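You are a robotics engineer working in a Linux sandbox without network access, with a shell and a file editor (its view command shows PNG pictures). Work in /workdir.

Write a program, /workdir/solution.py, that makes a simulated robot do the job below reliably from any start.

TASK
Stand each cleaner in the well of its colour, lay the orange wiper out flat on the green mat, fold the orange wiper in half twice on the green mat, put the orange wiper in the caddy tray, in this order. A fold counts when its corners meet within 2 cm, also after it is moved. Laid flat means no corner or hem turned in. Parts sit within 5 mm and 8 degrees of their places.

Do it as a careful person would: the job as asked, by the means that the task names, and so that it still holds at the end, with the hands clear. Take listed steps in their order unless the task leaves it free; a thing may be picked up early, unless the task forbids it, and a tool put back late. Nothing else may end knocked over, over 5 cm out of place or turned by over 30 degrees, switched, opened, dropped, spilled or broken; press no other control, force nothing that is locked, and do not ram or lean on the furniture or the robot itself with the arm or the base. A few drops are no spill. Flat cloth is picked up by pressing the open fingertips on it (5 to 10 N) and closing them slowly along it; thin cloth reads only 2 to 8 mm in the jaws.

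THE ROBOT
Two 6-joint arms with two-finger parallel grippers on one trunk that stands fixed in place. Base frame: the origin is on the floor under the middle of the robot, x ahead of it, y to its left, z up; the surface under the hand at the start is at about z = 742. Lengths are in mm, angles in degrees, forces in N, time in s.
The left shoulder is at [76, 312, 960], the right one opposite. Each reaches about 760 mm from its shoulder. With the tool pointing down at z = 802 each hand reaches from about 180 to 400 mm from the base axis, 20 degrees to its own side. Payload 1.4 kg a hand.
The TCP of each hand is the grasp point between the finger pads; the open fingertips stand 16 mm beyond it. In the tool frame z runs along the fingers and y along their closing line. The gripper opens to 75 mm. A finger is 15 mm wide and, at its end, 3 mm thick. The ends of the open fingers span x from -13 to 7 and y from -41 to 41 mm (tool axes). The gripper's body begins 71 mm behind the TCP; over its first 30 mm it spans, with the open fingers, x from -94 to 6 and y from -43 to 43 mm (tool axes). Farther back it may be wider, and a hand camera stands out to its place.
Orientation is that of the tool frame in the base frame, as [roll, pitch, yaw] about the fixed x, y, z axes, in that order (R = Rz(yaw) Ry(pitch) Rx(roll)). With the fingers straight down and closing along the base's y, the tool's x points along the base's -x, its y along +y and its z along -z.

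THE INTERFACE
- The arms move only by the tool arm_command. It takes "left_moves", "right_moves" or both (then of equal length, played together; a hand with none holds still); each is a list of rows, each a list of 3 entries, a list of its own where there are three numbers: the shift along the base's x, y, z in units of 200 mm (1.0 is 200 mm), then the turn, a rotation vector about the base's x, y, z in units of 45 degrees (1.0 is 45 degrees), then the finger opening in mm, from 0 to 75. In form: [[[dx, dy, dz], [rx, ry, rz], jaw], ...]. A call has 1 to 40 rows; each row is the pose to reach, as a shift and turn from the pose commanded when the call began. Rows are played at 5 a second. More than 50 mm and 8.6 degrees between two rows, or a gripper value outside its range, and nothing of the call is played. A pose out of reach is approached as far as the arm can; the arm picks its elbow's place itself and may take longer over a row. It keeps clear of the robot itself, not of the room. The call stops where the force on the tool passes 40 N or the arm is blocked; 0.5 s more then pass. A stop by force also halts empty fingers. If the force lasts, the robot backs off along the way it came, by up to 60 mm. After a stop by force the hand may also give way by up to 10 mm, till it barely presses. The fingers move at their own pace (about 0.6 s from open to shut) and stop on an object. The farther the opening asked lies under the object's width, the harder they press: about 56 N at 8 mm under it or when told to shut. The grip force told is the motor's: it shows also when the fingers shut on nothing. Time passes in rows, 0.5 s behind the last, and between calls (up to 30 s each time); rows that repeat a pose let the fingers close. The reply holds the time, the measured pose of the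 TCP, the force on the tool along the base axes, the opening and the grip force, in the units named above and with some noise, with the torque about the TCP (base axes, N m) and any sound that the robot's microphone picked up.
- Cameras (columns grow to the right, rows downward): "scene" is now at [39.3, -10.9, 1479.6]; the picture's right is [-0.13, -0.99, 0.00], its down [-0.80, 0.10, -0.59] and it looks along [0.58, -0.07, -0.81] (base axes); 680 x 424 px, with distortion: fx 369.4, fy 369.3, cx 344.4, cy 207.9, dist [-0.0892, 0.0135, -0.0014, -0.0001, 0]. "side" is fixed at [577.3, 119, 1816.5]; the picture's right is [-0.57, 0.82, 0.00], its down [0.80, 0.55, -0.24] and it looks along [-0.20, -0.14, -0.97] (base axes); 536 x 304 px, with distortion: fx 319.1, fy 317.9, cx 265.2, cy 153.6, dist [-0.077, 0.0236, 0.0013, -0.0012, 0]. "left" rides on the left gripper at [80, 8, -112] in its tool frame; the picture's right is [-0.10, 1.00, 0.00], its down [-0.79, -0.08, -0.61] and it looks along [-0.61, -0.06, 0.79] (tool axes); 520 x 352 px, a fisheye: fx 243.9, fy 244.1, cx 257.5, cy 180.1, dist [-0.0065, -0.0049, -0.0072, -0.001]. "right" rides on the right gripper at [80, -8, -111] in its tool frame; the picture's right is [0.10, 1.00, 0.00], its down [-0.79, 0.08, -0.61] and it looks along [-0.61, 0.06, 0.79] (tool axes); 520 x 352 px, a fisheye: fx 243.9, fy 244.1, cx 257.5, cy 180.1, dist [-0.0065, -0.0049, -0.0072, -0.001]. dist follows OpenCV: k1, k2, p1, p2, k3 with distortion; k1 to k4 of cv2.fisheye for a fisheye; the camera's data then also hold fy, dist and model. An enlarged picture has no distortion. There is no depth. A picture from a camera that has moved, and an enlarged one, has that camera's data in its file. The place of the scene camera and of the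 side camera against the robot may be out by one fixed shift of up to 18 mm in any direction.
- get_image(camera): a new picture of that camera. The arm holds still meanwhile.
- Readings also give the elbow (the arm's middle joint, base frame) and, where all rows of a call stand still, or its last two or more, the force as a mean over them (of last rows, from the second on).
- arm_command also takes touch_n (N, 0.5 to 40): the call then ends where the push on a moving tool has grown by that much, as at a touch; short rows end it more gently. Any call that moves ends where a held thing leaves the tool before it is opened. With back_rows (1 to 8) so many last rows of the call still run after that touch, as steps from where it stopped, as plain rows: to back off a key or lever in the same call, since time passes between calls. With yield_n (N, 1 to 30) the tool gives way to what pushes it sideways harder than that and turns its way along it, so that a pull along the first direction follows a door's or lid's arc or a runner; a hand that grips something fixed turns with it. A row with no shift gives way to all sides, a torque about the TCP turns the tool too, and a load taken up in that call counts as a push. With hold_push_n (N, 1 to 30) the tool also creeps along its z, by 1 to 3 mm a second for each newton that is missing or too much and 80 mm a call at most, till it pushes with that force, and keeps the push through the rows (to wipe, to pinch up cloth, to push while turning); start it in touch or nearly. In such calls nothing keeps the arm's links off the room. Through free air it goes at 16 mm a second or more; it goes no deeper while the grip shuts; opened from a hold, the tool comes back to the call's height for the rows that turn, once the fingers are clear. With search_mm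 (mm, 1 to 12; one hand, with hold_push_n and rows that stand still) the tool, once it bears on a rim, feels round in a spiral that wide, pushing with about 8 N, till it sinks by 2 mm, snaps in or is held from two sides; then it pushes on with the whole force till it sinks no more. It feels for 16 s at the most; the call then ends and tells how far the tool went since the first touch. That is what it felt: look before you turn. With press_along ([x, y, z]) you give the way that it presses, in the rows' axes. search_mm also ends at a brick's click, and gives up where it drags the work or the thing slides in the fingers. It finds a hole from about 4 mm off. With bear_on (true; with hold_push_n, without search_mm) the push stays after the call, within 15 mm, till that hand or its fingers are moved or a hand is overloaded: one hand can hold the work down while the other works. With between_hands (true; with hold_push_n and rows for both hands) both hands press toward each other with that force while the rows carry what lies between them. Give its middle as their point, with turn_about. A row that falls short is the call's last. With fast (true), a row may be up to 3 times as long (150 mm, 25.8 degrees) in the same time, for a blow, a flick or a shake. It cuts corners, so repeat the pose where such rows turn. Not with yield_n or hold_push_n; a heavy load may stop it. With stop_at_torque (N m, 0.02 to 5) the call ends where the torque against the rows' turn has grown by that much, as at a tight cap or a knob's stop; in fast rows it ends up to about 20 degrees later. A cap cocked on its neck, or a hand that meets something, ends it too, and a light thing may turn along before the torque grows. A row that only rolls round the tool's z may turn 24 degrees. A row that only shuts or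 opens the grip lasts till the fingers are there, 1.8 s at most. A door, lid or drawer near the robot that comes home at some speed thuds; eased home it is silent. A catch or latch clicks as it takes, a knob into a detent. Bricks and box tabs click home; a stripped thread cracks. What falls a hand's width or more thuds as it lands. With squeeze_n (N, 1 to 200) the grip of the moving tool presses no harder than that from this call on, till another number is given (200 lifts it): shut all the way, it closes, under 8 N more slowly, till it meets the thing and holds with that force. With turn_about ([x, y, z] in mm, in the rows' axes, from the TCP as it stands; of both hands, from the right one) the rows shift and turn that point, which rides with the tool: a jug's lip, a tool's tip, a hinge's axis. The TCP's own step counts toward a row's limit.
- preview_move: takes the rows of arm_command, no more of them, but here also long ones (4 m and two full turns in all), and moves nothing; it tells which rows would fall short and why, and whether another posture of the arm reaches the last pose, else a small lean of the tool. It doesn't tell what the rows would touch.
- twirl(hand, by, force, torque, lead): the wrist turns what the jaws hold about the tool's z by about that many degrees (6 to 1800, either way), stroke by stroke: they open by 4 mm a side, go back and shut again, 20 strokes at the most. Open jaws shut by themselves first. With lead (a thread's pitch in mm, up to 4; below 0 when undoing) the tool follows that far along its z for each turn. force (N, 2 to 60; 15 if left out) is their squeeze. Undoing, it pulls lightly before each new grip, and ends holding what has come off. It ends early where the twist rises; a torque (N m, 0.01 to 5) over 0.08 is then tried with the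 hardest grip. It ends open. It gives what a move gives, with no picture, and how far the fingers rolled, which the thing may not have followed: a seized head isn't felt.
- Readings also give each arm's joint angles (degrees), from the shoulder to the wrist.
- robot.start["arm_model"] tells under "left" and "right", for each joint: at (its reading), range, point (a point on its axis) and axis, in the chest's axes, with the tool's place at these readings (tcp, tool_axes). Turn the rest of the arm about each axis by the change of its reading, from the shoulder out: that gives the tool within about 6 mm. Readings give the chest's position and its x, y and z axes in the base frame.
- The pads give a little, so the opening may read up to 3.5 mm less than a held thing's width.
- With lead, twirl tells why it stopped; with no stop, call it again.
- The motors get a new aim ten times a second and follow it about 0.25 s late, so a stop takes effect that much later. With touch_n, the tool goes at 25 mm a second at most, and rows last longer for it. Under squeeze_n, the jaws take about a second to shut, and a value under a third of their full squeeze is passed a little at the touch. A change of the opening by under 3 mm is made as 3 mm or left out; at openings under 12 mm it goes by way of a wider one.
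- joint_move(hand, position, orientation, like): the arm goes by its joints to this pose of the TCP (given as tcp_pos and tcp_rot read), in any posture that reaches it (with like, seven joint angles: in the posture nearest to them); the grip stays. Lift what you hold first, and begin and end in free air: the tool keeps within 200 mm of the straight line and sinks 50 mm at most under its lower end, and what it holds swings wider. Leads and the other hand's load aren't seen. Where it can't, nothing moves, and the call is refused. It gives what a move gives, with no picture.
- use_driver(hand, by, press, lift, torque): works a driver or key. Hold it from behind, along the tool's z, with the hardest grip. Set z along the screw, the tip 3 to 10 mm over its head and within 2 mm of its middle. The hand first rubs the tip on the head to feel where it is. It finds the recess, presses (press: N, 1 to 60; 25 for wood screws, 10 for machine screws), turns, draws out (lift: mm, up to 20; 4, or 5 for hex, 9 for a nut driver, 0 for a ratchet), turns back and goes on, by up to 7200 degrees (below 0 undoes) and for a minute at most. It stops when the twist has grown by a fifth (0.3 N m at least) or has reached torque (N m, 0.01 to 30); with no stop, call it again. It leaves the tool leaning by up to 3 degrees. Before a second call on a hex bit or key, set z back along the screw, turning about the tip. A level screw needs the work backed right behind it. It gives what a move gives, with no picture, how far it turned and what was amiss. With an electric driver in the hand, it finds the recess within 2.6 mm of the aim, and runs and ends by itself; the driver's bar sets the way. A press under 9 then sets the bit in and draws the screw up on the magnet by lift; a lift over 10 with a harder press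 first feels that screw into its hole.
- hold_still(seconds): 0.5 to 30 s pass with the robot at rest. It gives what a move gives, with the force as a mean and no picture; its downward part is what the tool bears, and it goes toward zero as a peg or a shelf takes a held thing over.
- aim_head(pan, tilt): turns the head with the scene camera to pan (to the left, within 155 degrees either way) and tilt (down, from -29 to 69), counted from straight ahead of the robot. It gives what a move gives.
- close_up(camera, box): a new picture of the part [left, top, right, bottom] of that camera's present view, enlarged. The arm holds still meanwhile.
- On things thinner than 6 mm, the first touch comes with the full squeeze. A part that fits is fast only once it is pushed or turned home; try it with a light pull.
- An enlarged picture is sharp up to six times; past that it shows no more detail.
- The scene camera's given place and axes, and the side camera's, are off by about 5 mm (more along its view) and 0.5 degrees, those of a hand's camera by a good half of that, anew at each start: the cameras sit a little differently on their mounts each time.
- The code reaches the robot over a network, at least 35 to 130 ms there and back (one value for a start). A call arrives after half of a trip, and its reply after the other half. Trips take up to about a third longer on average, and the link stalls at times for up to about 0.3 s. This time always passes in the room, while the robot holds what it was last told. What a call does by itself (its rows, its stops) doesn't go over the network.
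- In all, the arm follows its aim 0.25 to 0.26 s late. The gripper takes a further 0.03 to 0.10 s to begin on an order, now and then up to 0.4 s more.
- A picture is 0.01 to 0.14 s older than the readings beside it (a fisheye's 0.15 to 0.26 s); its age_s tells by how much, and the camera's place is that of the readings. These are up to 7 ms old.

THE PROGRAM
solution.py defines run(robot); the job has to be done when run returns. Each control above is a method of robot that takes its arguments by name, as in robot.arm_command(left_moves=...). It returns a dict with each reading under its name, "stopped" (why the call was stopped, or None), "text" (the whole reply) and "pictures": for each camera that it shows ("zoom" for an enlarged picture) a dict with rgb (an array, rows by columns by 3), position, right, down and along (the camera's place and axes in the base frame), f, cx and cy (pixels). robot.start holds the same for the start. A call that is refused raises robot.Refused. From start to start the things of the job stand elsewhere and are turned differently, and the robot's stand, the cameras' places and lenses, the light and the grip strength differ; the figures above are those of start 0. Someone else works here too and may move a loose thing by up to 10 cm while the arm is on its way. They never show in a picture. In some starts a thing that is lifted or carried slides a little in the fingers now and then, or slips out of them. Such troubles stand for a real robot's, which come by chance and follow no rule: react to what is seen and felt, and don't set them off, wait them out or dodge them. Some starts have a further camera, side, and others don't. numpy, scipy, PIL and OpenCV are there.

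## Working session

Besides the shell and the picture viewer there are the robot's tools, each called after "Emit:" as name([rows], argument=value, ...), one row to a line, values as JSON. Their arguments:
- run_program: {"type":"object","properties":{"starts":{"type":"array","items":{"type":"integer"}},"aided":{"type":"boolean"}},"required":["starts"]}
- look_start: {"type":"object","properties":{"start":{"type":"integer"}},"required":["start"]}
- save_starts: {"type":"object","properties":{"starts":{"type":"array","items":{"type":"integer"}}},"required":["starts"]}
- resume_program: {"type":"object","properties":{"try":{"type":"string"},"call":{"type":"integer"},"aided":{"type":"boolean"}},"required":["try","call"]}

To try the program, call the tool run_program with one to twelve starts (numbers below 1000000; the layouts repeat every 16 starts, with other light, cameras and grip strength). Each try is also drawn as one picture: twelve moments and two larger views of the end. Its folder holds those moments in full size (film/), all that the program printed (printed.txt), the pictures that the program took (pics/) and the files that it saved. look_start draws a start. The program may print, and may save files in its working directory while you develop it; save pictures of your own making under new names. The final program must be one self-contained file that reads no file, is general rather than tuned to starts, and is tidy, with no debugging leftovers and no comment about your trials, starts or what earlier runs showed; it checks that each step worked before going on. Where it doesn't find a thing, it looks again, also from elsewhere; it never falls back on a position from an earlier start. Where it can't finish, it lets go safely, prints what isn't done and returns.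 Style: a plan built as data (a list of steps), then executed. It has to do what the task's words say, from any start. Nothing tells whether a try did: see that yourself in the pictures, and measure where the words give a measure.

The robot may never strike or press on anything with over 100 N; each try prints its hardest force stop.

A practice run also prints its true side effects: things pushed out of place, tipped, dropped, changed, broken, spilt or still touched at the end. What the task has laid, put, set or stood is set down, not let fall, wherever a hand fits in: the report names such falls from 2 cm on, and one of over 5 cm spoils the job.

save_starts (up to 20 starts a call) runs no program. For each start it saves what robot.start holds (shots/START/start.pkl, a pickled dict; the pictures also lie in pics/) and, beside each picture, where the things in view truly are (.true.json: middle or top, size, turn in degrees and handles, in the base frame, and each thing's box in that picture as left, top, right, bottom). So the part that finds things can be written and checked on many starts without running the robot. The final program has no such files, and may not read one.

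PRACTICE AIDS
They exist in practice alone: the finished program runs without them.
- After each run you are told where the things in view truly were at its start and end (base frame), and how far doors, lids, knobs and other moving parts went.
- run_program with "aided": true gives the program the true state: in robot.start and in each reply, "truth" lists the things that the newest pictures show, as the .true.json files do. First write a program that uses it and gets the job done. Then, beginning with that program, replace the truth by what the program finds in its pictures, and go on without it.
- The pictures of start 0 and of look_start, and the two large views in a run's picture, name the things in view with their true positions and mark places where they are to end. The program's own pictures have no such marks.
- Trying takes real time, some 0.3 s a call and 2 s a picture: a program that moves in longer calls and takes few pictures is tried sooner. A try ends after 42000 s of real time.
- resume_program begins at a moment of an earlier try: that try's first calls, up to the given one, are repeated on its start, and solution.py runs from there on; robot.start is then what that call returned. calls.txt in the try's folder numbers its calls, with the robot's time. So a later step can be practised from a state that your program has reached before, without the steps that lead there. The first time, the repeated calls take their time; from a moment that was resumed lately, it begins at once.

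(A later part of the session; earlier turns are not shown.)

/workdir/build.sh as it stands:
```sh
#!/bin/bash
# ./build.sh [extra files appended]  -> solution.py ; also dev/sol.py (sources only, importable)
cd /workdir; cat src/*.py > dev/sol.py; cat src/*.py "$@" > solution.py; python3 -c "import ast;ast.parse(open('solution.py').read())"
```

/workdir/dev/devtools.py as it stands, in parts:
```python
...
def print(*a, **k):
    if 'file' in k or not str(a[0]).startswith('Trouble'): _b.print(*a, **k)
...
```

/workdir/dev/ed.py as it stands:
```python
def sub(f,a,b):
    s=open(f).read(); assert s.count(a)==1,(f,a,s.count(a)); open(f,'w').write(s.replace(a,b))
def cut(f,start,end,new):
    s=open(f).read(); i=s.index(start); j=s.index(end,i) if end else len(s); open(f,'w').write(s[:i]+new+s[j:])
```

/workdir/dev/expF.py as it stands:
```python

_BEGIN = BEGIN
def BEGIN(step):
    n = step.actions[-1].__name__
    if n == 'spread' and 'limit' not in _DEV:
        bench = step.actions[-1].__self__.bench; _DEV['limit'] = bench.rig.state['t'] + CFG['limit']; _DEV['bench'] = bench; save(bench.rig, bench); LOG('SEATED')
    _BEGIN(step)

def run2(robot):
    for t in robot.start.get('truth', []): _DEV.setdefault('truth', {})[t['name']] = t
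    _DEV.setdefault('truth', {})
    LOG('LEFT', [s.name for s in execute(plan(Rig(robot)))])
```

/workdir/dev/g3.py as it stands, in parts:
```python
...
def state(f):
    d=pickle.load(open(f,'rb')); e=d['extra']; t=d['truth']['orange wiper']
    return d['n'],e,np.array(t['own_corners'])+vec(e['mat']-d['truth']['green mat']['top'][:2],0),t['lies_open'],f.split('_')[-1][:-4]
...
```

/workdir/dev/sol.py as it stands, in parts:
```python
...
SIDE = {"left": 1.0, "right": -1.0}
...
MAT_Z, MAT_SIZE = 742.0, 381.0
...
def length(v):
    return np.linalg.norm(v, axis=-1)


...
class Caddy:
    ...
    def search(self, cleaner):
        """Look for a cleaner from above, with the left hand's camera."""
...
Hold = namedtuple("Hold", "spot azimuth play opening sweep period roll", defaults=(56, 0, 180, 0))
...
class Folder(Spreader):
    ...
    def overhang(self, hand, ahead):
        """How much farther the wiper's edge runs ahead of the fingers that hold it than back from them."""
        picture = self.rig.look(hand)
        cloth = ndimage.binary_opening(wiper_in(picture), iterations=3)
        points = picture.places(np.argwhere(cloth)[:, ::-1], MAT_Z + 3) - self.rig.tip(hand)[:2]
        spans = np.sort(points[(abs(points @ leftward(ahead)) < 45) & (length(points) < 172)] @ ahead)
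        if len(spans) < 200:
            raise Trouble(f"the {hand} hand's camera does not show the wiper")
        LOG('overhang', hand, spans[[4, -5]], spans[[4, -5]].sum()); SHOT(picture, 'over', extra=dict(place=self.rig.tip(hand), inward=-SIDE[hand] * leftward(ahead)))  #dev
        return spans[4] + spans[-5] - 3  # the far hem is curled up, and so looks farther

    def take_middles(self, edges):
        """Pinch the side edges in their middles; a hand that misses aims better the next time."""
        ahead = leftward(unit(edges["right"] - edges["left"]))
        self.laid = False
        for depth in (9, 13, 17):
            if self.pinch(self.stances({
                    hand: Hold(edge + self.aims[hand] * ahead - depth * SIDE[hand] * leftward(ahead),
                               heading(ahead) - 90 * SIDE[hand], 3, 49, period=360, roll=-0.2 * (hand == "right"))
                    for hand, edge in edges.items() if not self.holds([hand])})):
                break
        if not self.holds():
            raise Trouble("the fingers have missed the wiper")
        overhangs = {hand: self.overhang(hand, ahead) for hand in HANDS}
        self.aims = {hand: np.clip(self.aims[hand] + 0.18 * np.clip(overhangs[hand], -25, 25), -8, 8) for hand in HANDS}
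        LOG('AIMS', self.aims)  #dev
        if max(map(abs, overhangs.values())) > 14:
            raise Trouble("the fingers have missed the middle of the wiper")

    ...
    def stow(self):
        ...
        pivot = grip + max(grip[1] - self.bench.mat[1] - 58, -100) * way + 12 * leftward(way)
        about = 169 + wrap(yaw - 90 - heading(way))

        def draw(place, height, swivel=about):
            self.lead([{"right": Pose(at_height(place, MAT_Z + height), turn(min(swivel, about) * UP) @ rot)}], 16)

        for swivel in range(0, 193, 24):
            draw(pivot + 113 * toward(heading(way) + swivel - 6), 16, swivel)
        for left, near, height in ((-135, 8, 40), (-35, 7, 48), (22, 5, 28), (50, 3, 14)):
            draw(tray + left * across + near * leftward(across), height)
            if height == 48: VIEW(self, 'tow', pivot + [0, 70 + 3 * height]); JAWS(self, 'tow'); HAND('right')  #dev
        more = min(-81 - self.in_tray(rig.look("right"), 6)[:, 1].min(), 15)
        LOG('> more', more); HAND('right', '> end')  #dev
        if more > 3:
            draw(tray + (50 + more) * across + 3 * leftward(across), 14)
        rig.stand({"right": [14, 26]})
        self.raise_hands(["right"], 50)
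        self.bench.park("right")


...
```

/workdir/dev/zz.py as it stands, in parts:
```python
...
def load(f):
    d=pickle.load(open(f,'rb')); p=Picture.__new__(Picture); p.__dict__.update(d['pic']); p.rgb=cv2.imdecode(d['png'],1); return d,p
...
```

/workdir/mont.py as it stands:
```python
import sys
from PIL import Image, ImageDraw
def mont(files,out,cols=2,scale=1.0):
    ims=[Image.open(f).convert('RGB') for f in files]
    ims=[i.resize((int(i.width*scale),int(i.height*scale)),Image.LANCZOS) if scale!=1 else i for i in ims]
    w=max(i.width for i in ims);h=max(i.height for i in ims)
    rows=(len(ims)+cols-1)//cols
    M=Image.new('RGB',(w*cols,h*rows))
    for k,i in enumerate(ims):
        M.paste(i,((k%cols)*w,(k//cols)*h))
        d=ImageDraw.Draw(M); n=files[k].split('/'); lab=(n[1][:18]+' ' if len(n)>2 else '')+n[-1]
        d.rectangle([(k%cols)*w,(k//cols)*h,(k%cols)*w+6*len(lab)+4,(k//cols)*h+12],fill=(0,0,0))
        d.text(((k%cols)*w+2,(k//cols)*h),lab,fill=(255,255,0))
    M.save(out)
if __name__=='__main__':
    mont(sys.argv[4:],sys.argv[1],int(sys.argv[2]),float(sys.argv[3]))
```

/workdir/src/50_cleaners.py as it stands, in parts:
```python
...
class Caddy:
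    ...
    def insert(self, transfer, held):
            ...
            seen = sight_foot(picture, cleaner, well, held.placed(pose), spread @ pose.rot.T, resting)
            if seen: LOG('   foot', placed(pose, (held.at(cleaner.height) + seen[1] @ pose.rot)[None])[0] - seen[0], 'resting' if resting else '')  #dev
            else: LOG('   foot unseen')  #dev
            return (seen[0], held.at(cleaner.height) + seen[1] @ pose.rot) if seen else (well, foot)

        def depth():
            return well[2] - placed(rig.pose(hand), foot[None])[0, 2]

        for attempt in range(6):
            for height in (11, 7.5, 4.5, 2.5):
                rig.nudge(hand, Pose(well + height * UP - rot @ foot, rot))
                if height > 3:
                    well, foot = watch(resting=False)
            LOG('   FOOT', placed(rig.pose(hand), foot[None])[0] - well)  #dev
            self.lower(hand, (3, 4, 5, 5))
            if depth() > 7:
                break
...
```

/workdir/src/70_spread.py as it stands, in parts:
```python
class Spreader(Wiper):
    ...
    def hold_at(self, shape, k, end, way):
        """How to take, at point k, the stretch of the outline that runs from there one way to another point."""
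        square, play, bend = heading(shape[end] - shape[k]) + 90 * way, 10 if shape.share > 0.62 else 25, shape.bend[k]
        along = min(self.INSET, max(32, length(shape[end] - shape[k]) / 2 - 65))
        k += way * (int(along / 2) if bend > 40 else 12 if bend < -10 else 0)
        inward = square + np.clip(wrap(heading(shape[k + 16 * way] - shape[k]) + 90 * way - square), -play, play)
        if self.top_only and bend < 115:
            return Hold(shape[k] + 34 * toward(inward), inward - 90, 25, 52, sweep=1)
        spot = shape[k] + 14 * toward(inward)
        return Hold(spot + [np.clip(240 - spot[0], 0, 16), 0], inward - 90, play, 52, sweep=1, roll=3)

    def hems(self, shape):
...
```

```bash
cd /workdir; grep -E "sides" runs/131_start241/dev.log | head -34 | sed -E 's/sides \[[^]]*\]//' | cut -c1-70 | paste - - ; grep -B5 -m1 "TROUBLE a hand" runs/131_start233/dev.log | cut -c1-330; python mont.py v/m.png 6 0.6 $(ls runs/131_start241/my/*_over.jpg | head -10) $(ls runs/131_start233/my/*_trouble.jpg | head -2)
```

```text
[201 t276]  cuts [22.1 31.  12.4  8.4] wear 0 False	[212 t305]  cuts [54.7 16.3  9.1 41.1] wear 0 False
[223 t330]  cuts [21.9 49.3 26.2  1.3] wear 0 False	[248 t397]  cuts [19.8  0.2  5.1  4.9] wear 0 True
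[275 t464]  cuts [5.9 0.6 0.6 2.3] wear 0 True	[298 t524]  cuts [5.3 3.8 4.7 9.2] wear 1 True
[299 t524]  cuts [5.  3.8 4.9 9.6] wear 1 True	[318 t569]  cuts [7.  3.5 7.2 4.7] wear 1 False
[320 t569]  cuts [7.2 3.6 7.2 4.8] wear 1 False	[340 t619]  cuts [4.5 5.1 9.2 7.1] wear 1 False
[362 t671]  cuts [ 3.   9.7 13.8 19. ] wear 2 False	[384 t722]  cuts [ 9.4 20.4  7.7  7.3] wear 3 False
[407 t777]  cuts [6.3 9.4 9.3 7.4] wear 4 True	[418 t797]  cuts [ 6.3 10.   6.4  9.2] wear 4 True
[438 t846]  cuts [9.6 8.3 7.1 5.3] wear 5 False	[463 t908]  cuts [5.5 0.2 0.9 8.4] wear 6 True
[478 t938]  cuts [ 3.9  1.4  1.4 12.4] wear 6 False	[480 t938]  cuts [ 4.1  1.5  1.5 12.3] wear 6 False
[501 t993]  cuts [15.   8.5  8.6  7.4] wear 6 False	[524 t1055]  cuts [ 5.   0.8  1.2 10.2] wear 7 False
[537 t1084]  cuts [ 5.   0.7  1.1 16.7] wear 7 False	[539 t1084]  cuts [ 5.   0.4  1.2 16.6] wear 7 False
[555 t1116]  cuts [ 4.3  0.8  0.5 17.4] wear 7 False	[557 t1116]  cuts [ 4.4  0.3  0.5 17.4] wear 7 False
[577 t1164]  cuts [14.2  4.8  6.3  2.9] wear 8 True	[585 t1179]  cuts [11.6  5.1  6.3  3. ] wear 8 True
[607 t1242]  cuts [4.2 0.9 0.3 9.3] wear 9 True	[628 t1292]  cuts [13.2  3.9  9.2  2.9] wear 10 True
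[646 t1327]  cuts [5.8 4.1 8.4 3.3] wear 10 True	[647 t1327]  cuts [5.1 3.4 8.8 3.3] wear 10 True
[667 t1360]  cuts [9.4 4.5 8.5 5.2] wear 10 False	[669 t1360]  cuts [9.5 4.4 9.2 5.7] wear 10 False
[688 t1408]  cuts [ 7.9  3.1  1.6 17.1] wear 10 True	[710 t1460]  cuts [ 6.6  8.  12.4  6.4] wear 10 True
[280 t505]   near right 12.3 shelf [246.0, -291.0, 757.0]
[281 t506]   near right 12.8 shelf [246.0, -291.0, 756.0]
[282 t508] down [ 245.6 -291.1  744. ] right tip [ 246.3 -291.5  743.7] az 80.4 lean -5.6 roll -3.0 F [-1.3, 4.0, 21.0] w 51.8 0.0
[282 t508] down [244.9 -44.9 744. ] left tip [243.9 -46.1 747.6] az -30.1 lean -20.1 roll 2.4 F [0.7, 1.9, 9.3] w 51.9 0.1
[283 t510]   stop: stopped in row 4 (right hand): the force on the tool passed its limit at 46 N (the readings are from after the stop); the commanded pose is now the me
[283 t510] TROUBLE a hand has met something: stopped in row 4 (right hand): the force on the tool passed its limit at 46 N (the readings are from after the stop); the commanded pose is now the measured one
```

View /workdir/v/m.png

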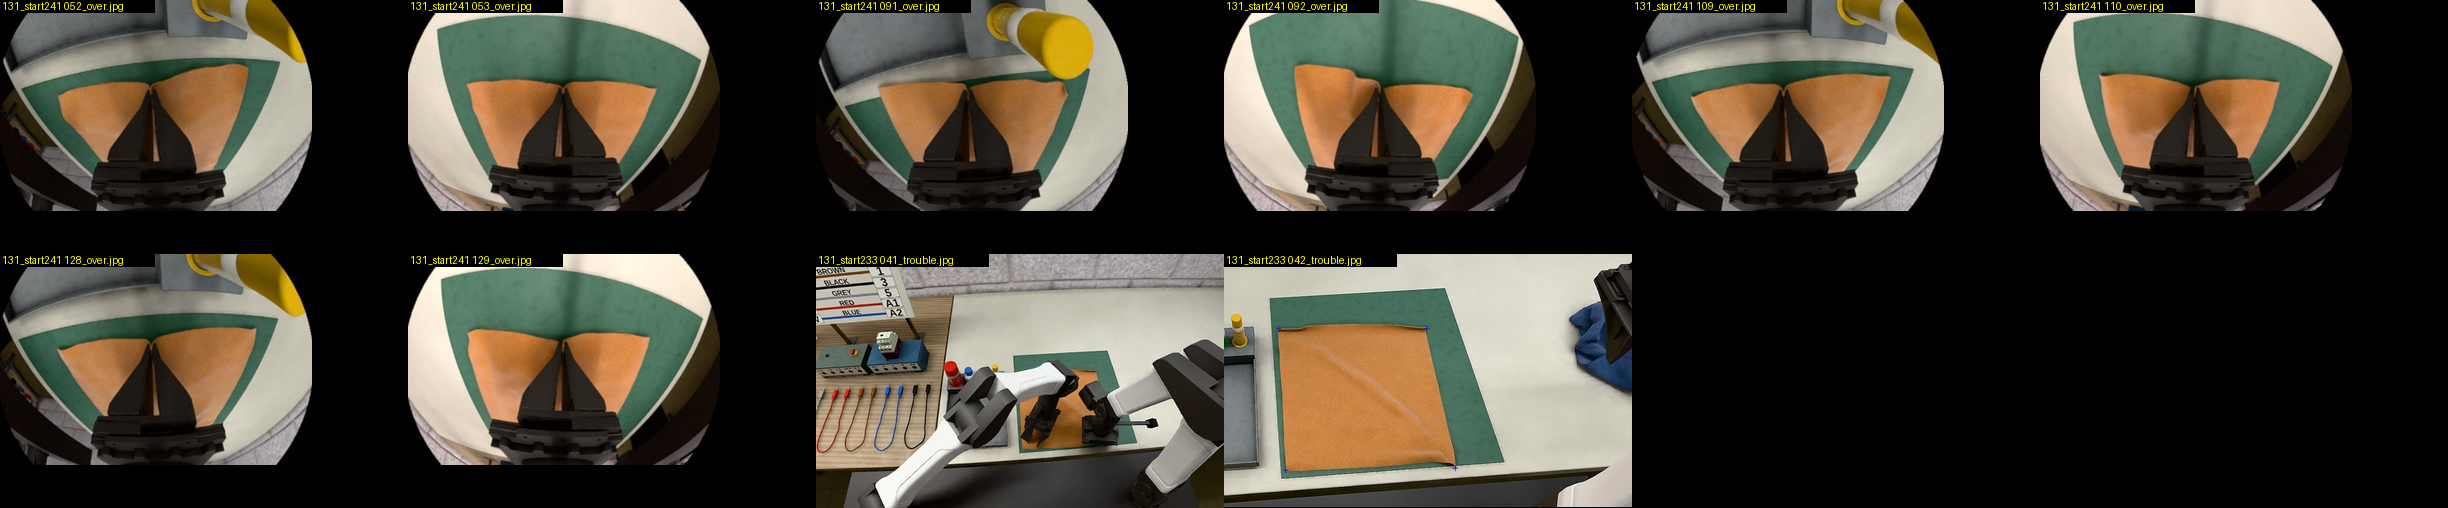

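```bash
cd /workdir/dev; ls *.py | tr '\n' ' '; python - <<'E'
import pickle
from sol import *
p=pickle.load(open('../runs/131_start241/my/052_over.pkl','rb'))
print({k:(type(v).__name__, getattr(v,'shape',None)) for k,v in p.items()}); print(p.get('extra'))
E
grep -A4 "^def TC" devtools.py setup.py | cut -c1-250; grep -E "^\[(309|310|311|312|313|314|315|316|317|318) " ../runs/131_start241/dev.log | cut -c1-150
```

```text
L.py acts.py arch.py armfit.py calfit.py calfit2.py calfit3.py calfit4.py capcheck.py cc.py cfg.py common.py crop.py cu.py cur.py curl.py devtools.py dims.py drift.py e1.py e2.py e3.py e4.py ed.py expA.py expB.py expC.py expD.py expE.py expF.py expG.py expG2.py expH.py expI.py expJ.py expK.py expL.py expM.py expN.py expO.py expP.py expQ.py expR.py expS.py expT.py expU.py expV.py expW.py expX.py expY.py expZ.py expZ2.py f1.py f2.py fake.py fall.py fc.py fl.py flatcheck.py flatness.py fold1.py fold2.py footcheck.py footscan.py g3.py gm.py hq.py lag.py lays.py lays2.py lib0.py low.py matsize.py mid.py nb.py ov.py over.py over2.py over3.py pairs.py picks.py pinches.py pl.py pl2.py plancheck.py poseerr.py prof.py pushes.py pv.py qerr.py r_.py regrip.py seq.py setup.py sol.py st.py st2.py strip.py surveycheck.py sw.py t1.py t2.py t3.py t4.py top.py tow.py tr.py trials.py zz.py {'pic': ('dict', None), 'png': ('ndarray', (248085,)), 'truth': ('dict', None), 'n': ('int', None), 'poses': ('dict', None), 'widths': ('dict', None), 'extra': ('dict', None)}
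{'place': array([377.55235135, -87.36488301, 766.26418389]), 'inward': array([-0.00591476, -0.99998251])}
devtools.py:def TC(bench): return np.array(TRUTH('orange wiper')['own_corners']) + vec(bench.mat - TRUTH('green mat')['top'][:2], 0)
devtools.py-def DIST(tag, bench):
devtools.py-    t = TRUTH('orange wiper')
devtools.py-    if not t: return
devtools.py-    c = TC(bench); LOG(tag, 'C', c.round().astype(int).tolist(), 'd', [int(length(c[i] - c[j])) for i, j in ((0, 1), (1, 2), (2, 3), (3, 0), (0, 2), (1, 3))], 'top', t['top_z'], 'open', str(t['lies_open']))
[309 t558] NIP [2.3, 2.3]
[310 t558] overhang left [-140.8  122.8] -18.1
[311 t558] overhang right [-129.9  127.2] -2.7
[311 t558] AIMS {'left': np.float64(-3.7969501628346247), 'right': np.float64(-1.0244541829361464)}
[311 t558] TROUBLE the fingers have missed the middle of the wiper
[311 t558] trouble left tip [377.6 -87.4 766.3] az -90.4 lean 5.1 roll 0.6 F [-1.9, 1.6, -0.4] w 2.3 42.1
[311 t558] trouble right tip [ 376.8 -367.2  769.2] az 90.1 lean -1.6 roll -0.3 F [0.0, 1.0, -1.6] w 2.3 44.5
[317 t569] == trouble 0.847 C [[486, -69, 753], [507, -360, 745], [251, -377, 743], [249, -88, 743]] d [291, 256, 289, 237, 387, 374] top 770.0 open 0
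[317 t569] half? [259.3 295.5 249.4 295.5] [7.5 3.4 7.1 3.7]
[318 t569] == look 0.847 C [[486, -69, 753], [507, -360, 745], [251, -377, 743], [249, -88, 743]] d [291, 256, 289, 237, 387, 374] top 770.0 open 0.86
[318 t569] sides [258.6 295.9 250.7 294.9] cuts [7.  3.5 7.2 4.7] wear 1 False
```

```bash
cd /workdir/dev; cat > ov4.py <<'E'
import re,sys,glob,pickle,numpy as np
from sol import *
rows={'left':[],'right':[]}
for r in sys.argv[1:]:
  for d in sorted(glob.glob(f'../runs/{r}_start*')):
    L=open(d+'/dev.log').read().split('\n')
    ev=[(i,re.search(r'overhang (\w+) \[(.*?)\] (\S+)',l)) for i,l in enumerate(L) if 'overhang' in l]
    for (i,m),f in zip(ev,sorted(glob.glob(d+'/my/*_over.pkl'))):
        p=pickle.load(open(f,'rb')); T=p['truth']; c=np.array(T['orange wiper']['own_corners'],float); tip=p['extra']['place']; h=m.group(1)
        s=pickle.load(open(d+'/state.pkl','rb')); c[:,:2]+=s['mat']-np.array(T['green mat']['top'][:2])
        c=c[np.argsort(-SIDE[h]*c[:,1])[:2]]; c=c[np.argsort(c[:,0])]
        dist=length(c-tip)
        nxt=next((l for l in L[i:] if '== half' in l or 'TROUBLE' in l),''); res=''
        if '== half' in nxt:
            k=np.array(eval(re.search(r'C (\[\[.*?\]\])',nxt).group(1)),float); c0=np.array(T['orange wiper']['own_corners'],float)
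            o=np.argsort(-SIDE[h]*c0[:,1])[:2]; o=o[np.argsort(c0[o,0])]; res=f'{k[o[0],0]-k[o[1],0]:+.0f}'
        rows[h].append((float(m.group(3)),f"{d[-3:]} m{float(m.group(3)):+.0f} t{dist[0]:.0f},{dist[1]:.0f} z{c[1,2]-743:.0f} {res or 'rej'}"))
for h in rows: print(h, ' | '.join(s for v,s in sorted(rows[h]) if v>9 or v<-6)); print(len(rows[h]), [s.split()[-1] for v,s in sorted(rows[h]) if -6<=v<=9])
E
python ov4.py 098 099 100 102 107 116 131 | tr -d "'"
```

```text
left 241 m-18 t131,112 z9 rej | 174 m-17 t124,114 z6 -13 | 185 m-14 t133,111 z12 rej | 195 m-13 t123,111 z15 rej | 164 m-7 t129,123 z6 -12 | 186 m-6 t130,113 z18 rej | 169 m+9 t132,110 z22 -2 | 210 m+9 t132,127 z10 -5 | 181 m+10 t127,132 z10 -2 | 222 m+11 t126,135 z6 +2 | 175 m+11 t134,125 z13 +1 | 242 m+11 t134,126 z9 -3 | 225 m+11 t131,125 z11 +0 | 224 m+12 t126,116 z16 -7 | 232 m+12 t127,130 z0 +4 | 186 m+13 t125,135 z1 rej | 241 m+13 t131,131 z1 -2 | 226 m+13 t135,129 z7 -1 | 209 m+16 t126,133 z11 +2 | 241 m+16 t118,117 z14 rej | 207 m+16 t131,125 z9 rej | 241 m+17 t127,132 z6 rej | 221 m+17 t109,124 z10 rej | 243 m+18 t116,124 z11 rej | 225 m+20 t129,112 z19 rej | 160 m+24 t108,116 z17 +8 | 184 m+27 t122,139 z0 rej | 190 m+27 t118,132 z0 rej | 190 m+28 t117,139 z0 rej | 207 m+37 t96,125 z10 rej | 178 m+42 t118,133 z18 +33
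105 [-2, -4, +0, -3, +3, -9, +1, -4, -5, +1, -8, -1, -4, -5, -8, -2, -9, -9, -2, -2, -9, +0, -2, -1, -1, +1, -3, -2, -4, rej, -1, -10, -1, -3, +2, +0, -4, rej, -6, -3, -1, -2, -2, -4, -7, -19, -35, +4, -2, -2, -3, +0, -3, -2, -1, +1, -1, -2, -1, -4, -3, -2, -3, -5, -3, -1, +0, -1, -5, +1, rej, +1, +1, +0]
right 167 m-24 t135,126 z0 -49 | 183 m-24 t137,122 z5 -34 | 241 m-22 t124,107 z8 rej | 167 m-15 t125,126 z0 -49 | 195 m-7 t119,133 z0 rej | 160 m+10 t132,130 z4 +1 | 221 m+10 t129,133 z7 rej | 241 m+14 t114,126 z6 -22 | 186 m+15 t121,129 z0 +18 | 184 m+16 t121,128 z0 rej | 186 m+18 t122,128 z0 rej | 233 m+18 t118,130 z5 rej | 214 m+19 t128,121 z24 rej | 186 m+20 t122,130 z17 rej | 204 m+21 t121,138 z0 rej | 207 m+22 t115,132 z1 rej
106 [+0, -2, +4, +1, -2, +3, +4, -1, +1, rej, -2, +2, -1, rej, +0, +0, -5, +1, +2, +1, -1, +4, +3, +3, -2, -2, -3, -1, +0, -3, +2, +0, -4, +1, -1, -2, +2, -12, +2, +0, -28, +5, +0, rej, +4, -2, +4, -2, +1, -2, +0, +5, +0, -2, +0, -1, -4, +0, rej, -1, +0, +0, -2, -3, +0, +12, -3, -11, +2, -2, -2, rej, -4, -2, +1, -3, +0, rej, +2, rej, -1, +0, +1, -1, +0, +4, -4, rej, +2, +3]
```

```bash
cd /workdir; cp -r src old/src_131; cat > dev/e1.py <<'E'
from ed import *
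f='src/80_fold.py'
sub(f, "        return spans[4] + spans[-5] - 3  # the far hem is curled up, and so looks farther\n",
       "        # The far hem is curled up and so looks farther, the more so on the left, where it was not bent back.\n"
       "        return spans[4] + spans[-5] - (7 if hand == \"left\" else 3)\n")
sub(f, "        if max(map(abs, overhangs.values())) > 14:\n", "        if abs(overhangs[\"left\"]) > 17.5 or abs(overhangs[\"right\"]) > 13.5:\n")
sub(f, "(22, 5, 28), (50, 3, 14))", "(18, 5, 28), (43, 3, 14))")
sub(f, "[:, 1].min(), 15)", "[:, 1].min(), 22)")
sub(f, "(50 + more)", "(43 + more)")
sub(f, "min(-81 - self", "min(-80 - self")
f='src/70_spread.py'
sub(f, """        return Hold(spot + [np.clip(240 - spot[0], 0, 16), 0], inward - 90, play, 52, sweep=1, roll=3)
""", """        nearest = max(240, self.bench.mat[0] - MAT_SIZE / 2 + 32)  # the outer finger must not catch at the mat's edge
        return Hold(spot + [np.clip(nearest - spot[0], 0, 16), 0], inward - 90, play, 52, sweep=1, roll=3)
""")
E
PYTHONPATH=dev python dev/e1.py; cat > clean.sh <<'E'
#!/bin/bash
cd /workdir; cat src/*.py > dev/sol.py; cat src/*.py | grep -v '#dev$' > solution.py
python3 - <<'P'
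import ast,builtins,re,collections
s=open('solution.py').read(); t=ast.parse(s)
stored={n.id for n in ast.walk(t) if isinstance(n,ast.Name) and not isinstance(n.ctx,ast.Load)}|{n.name for n in ast.walk(t) if isinstance(n,(ast.FunctionDef,ast.ClassDef))}|{a.arg for a in ast.walk(t) if isinstance(a,ast.arg)}|{(a.asname or a.name) for a in ast.walk(t) if isinstance(a,ast.alias)}|{n.name for n in ast.walk(t) if isinstance(n,ast.ExceptHandler) and n.name}
loaded={n.id for n in ast.walk(t) if isinstance(n,ast.Name) and isinstance(n.ctx,ast.Load)}
attrs={n.attr for n in ast.walk(t) if isinstance(n,ast.Attribute) and isinstance(n.ctx,ast.Load)}
print('undefined',loaded-stored-set(dir(builtins)))
print('unused',stored-loaded-attrs-{'_','__init__','__getitem__','run'})
print('unread attrs',{n.attr for n in ast.walk(t) if isinstance(n,ast.Attribute) and isinstance(n.ctx,ast.Store)}-attrs)
for f in ast.walk(t):
    if isinstance(f,ast.FunctionDef):
        st={n.id for n in ast.walk(f) if isinstance(n,ast.Name) and isinstance(n.ctx,ast.Store)}|{a.arg for a in f.args.args}
        ld={n.id for n in ast.walk(f) if isinstance(n,ast.Name) and isinstance(n.ctx,ast.Load)}
        if st-ld-{'_','self'}: print('unused in',f.name,st-ld-{'_','self'})
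print(len(s.split('\n')),'lines; longest',max(map(len,s.split('\n'))))
print([l.strip()[:90] for l in s.split('\n') if re.search(r'#dev|open\(|pickle|truth|print\(|\btrial|\bstart \d|earlier run|TODO',l)])
P
E
chmod +x clean.sh; ./clean.sh; head -40 solution.py
```

```text
undefined set()
unused set()
unread attrs set()
unused in insert {'attempt'}
2000 lines; longest 136
['print(f"Trouble: {trouble}.")', 'print(f"Not done: {step.name}.")']
"""Stand four cleaners in their wells, then spread, fold and stow a wiper.

Lengths are in mm and angles in degrees. Places are given in a frame that is
the robot's base frame as the scene camera sees it, levelled on the green mat.
"""
import contextlib
import functools
import itertools
from collections import namedtuple

import cv2
import numpy as np
from scipy import ndimage, optimize
from scipy.spatial import KDTree
from scipy.spatial.transform import Rotation

HANDS = ("left", "right")
OTHER = {"left": "right", "right": "left"}
SIDE = {"left": 1.0, "right": -1.0}
UP = np.array([0.0, 0.0, 1.0])

MAT_Z, MAT_SIZE = 742.0, 381.0
TABLE_Z = 740.0
WIPER_SIZE = 296.0
FINGERTIP = np.array([0.0, 0.0, 14.0])

Pose = namedtuple("Pose", "pos rot")


class Trouble(Exception):
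    """A step did not work out."""


# ---------------------------------------------------------------- geometry

def vec(*parts):
    return np.hstack(parts).astype(float)


def length(v):
```

```bash
cd /workdir; grep -n "attempt" src/50_cleaners.py | cut -c1-170; sed -i '/def insert/,/def [a-z_]*(self/{s/for attempt in/for _ in/; s/{attempt}//; s/, attempt,/,/}' src/50_cleaners.py; grep -n "attempt" src/50_cleaners.py | cut -c1-150; ./clean.sh; cd /tmp/dry; python k.py lay fold1 stow 2>&1 | grep -v "^\[" | cut -c1-100 | grep -v "^(" | tail -6; cp /workdir/solution.py /workdir/old/clean_132.py
```

```text
484:        for attempt in range(6):
501:        LOG('   END', placed(rig.pose(hand), foot[None])[0] - well, 'attempts', attempt + 1)  #dev
501:        LOG('   END', placed(rig.pose(hand), foot[None])[0] - well, 'attempts', attempt + 1)  #dev
undefined set()
unused set()
unread attrs set()
2000 lines; longest 136
['print(f"Trouble: {trouble}.")', 'print(f"Not done: {step.name}.")']
Traceback (most recent call last):
  File "/tmp/dry/k.py", line 15, in <module>
    S.REGRIP=22; S.stagger=lambda *a:20; S._DEV['top']=0; S._DEV['truth']={'green mat':{'top':[0,0,0
                                         ^^^^^^
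AttributeError: module 'solution' has no attribute '_DEV'
```

```bash
cd /workdir; sed -i "s/ - well, 'attempts', attempt + 1)/ - well)/" src/50_cleaners.py; ./build.sh dev/devtools.py dev/setup.py dev/expF.py; (cd /tmp/dry; python k.py lay fold1 stow 2>&1 | grep -v "^\[" | cut -c1-100 | grep -v "^(" | tail -6); ./clean.sh; cp solution.py old/clean_132.py; df -h /workdir | tail -1
```

```text
   lay 46 s cpu 4 room/clear/gap/limb/tilt [ 10  14  93  99 -36]     
   fold1 31 s cpu 2 room/clear/gap/limb/tilt [  1  22  66  11 -25] l[389 -24 786]    
   stow 62 s cpu 3 room/clear/gap/limb/tilt [  0  13  72  63 -55] r[290 191 805]    r[ 350 -200  804
   lay 49 s cpu 3 room/clear/gap/limb/tilt [  9  15  63  37 -30]     
   fold1 30 s cpu 2 room/clear/gap/limb/tilt [  9  26  85  28 -25]     
   stow 60 s cpu 2 room/clear/gap/limb/tilt [  5  15  72  67 -55]     r[ 350 -170  804]
undefined set()
unused set()
unread attrs set()
2000 lines; longest 136
['print(f"Trouble: {trouble}.")', 'print(f"Not done: {step.name}.")']
/dev/vda        252G   16G   66G  20% /
```

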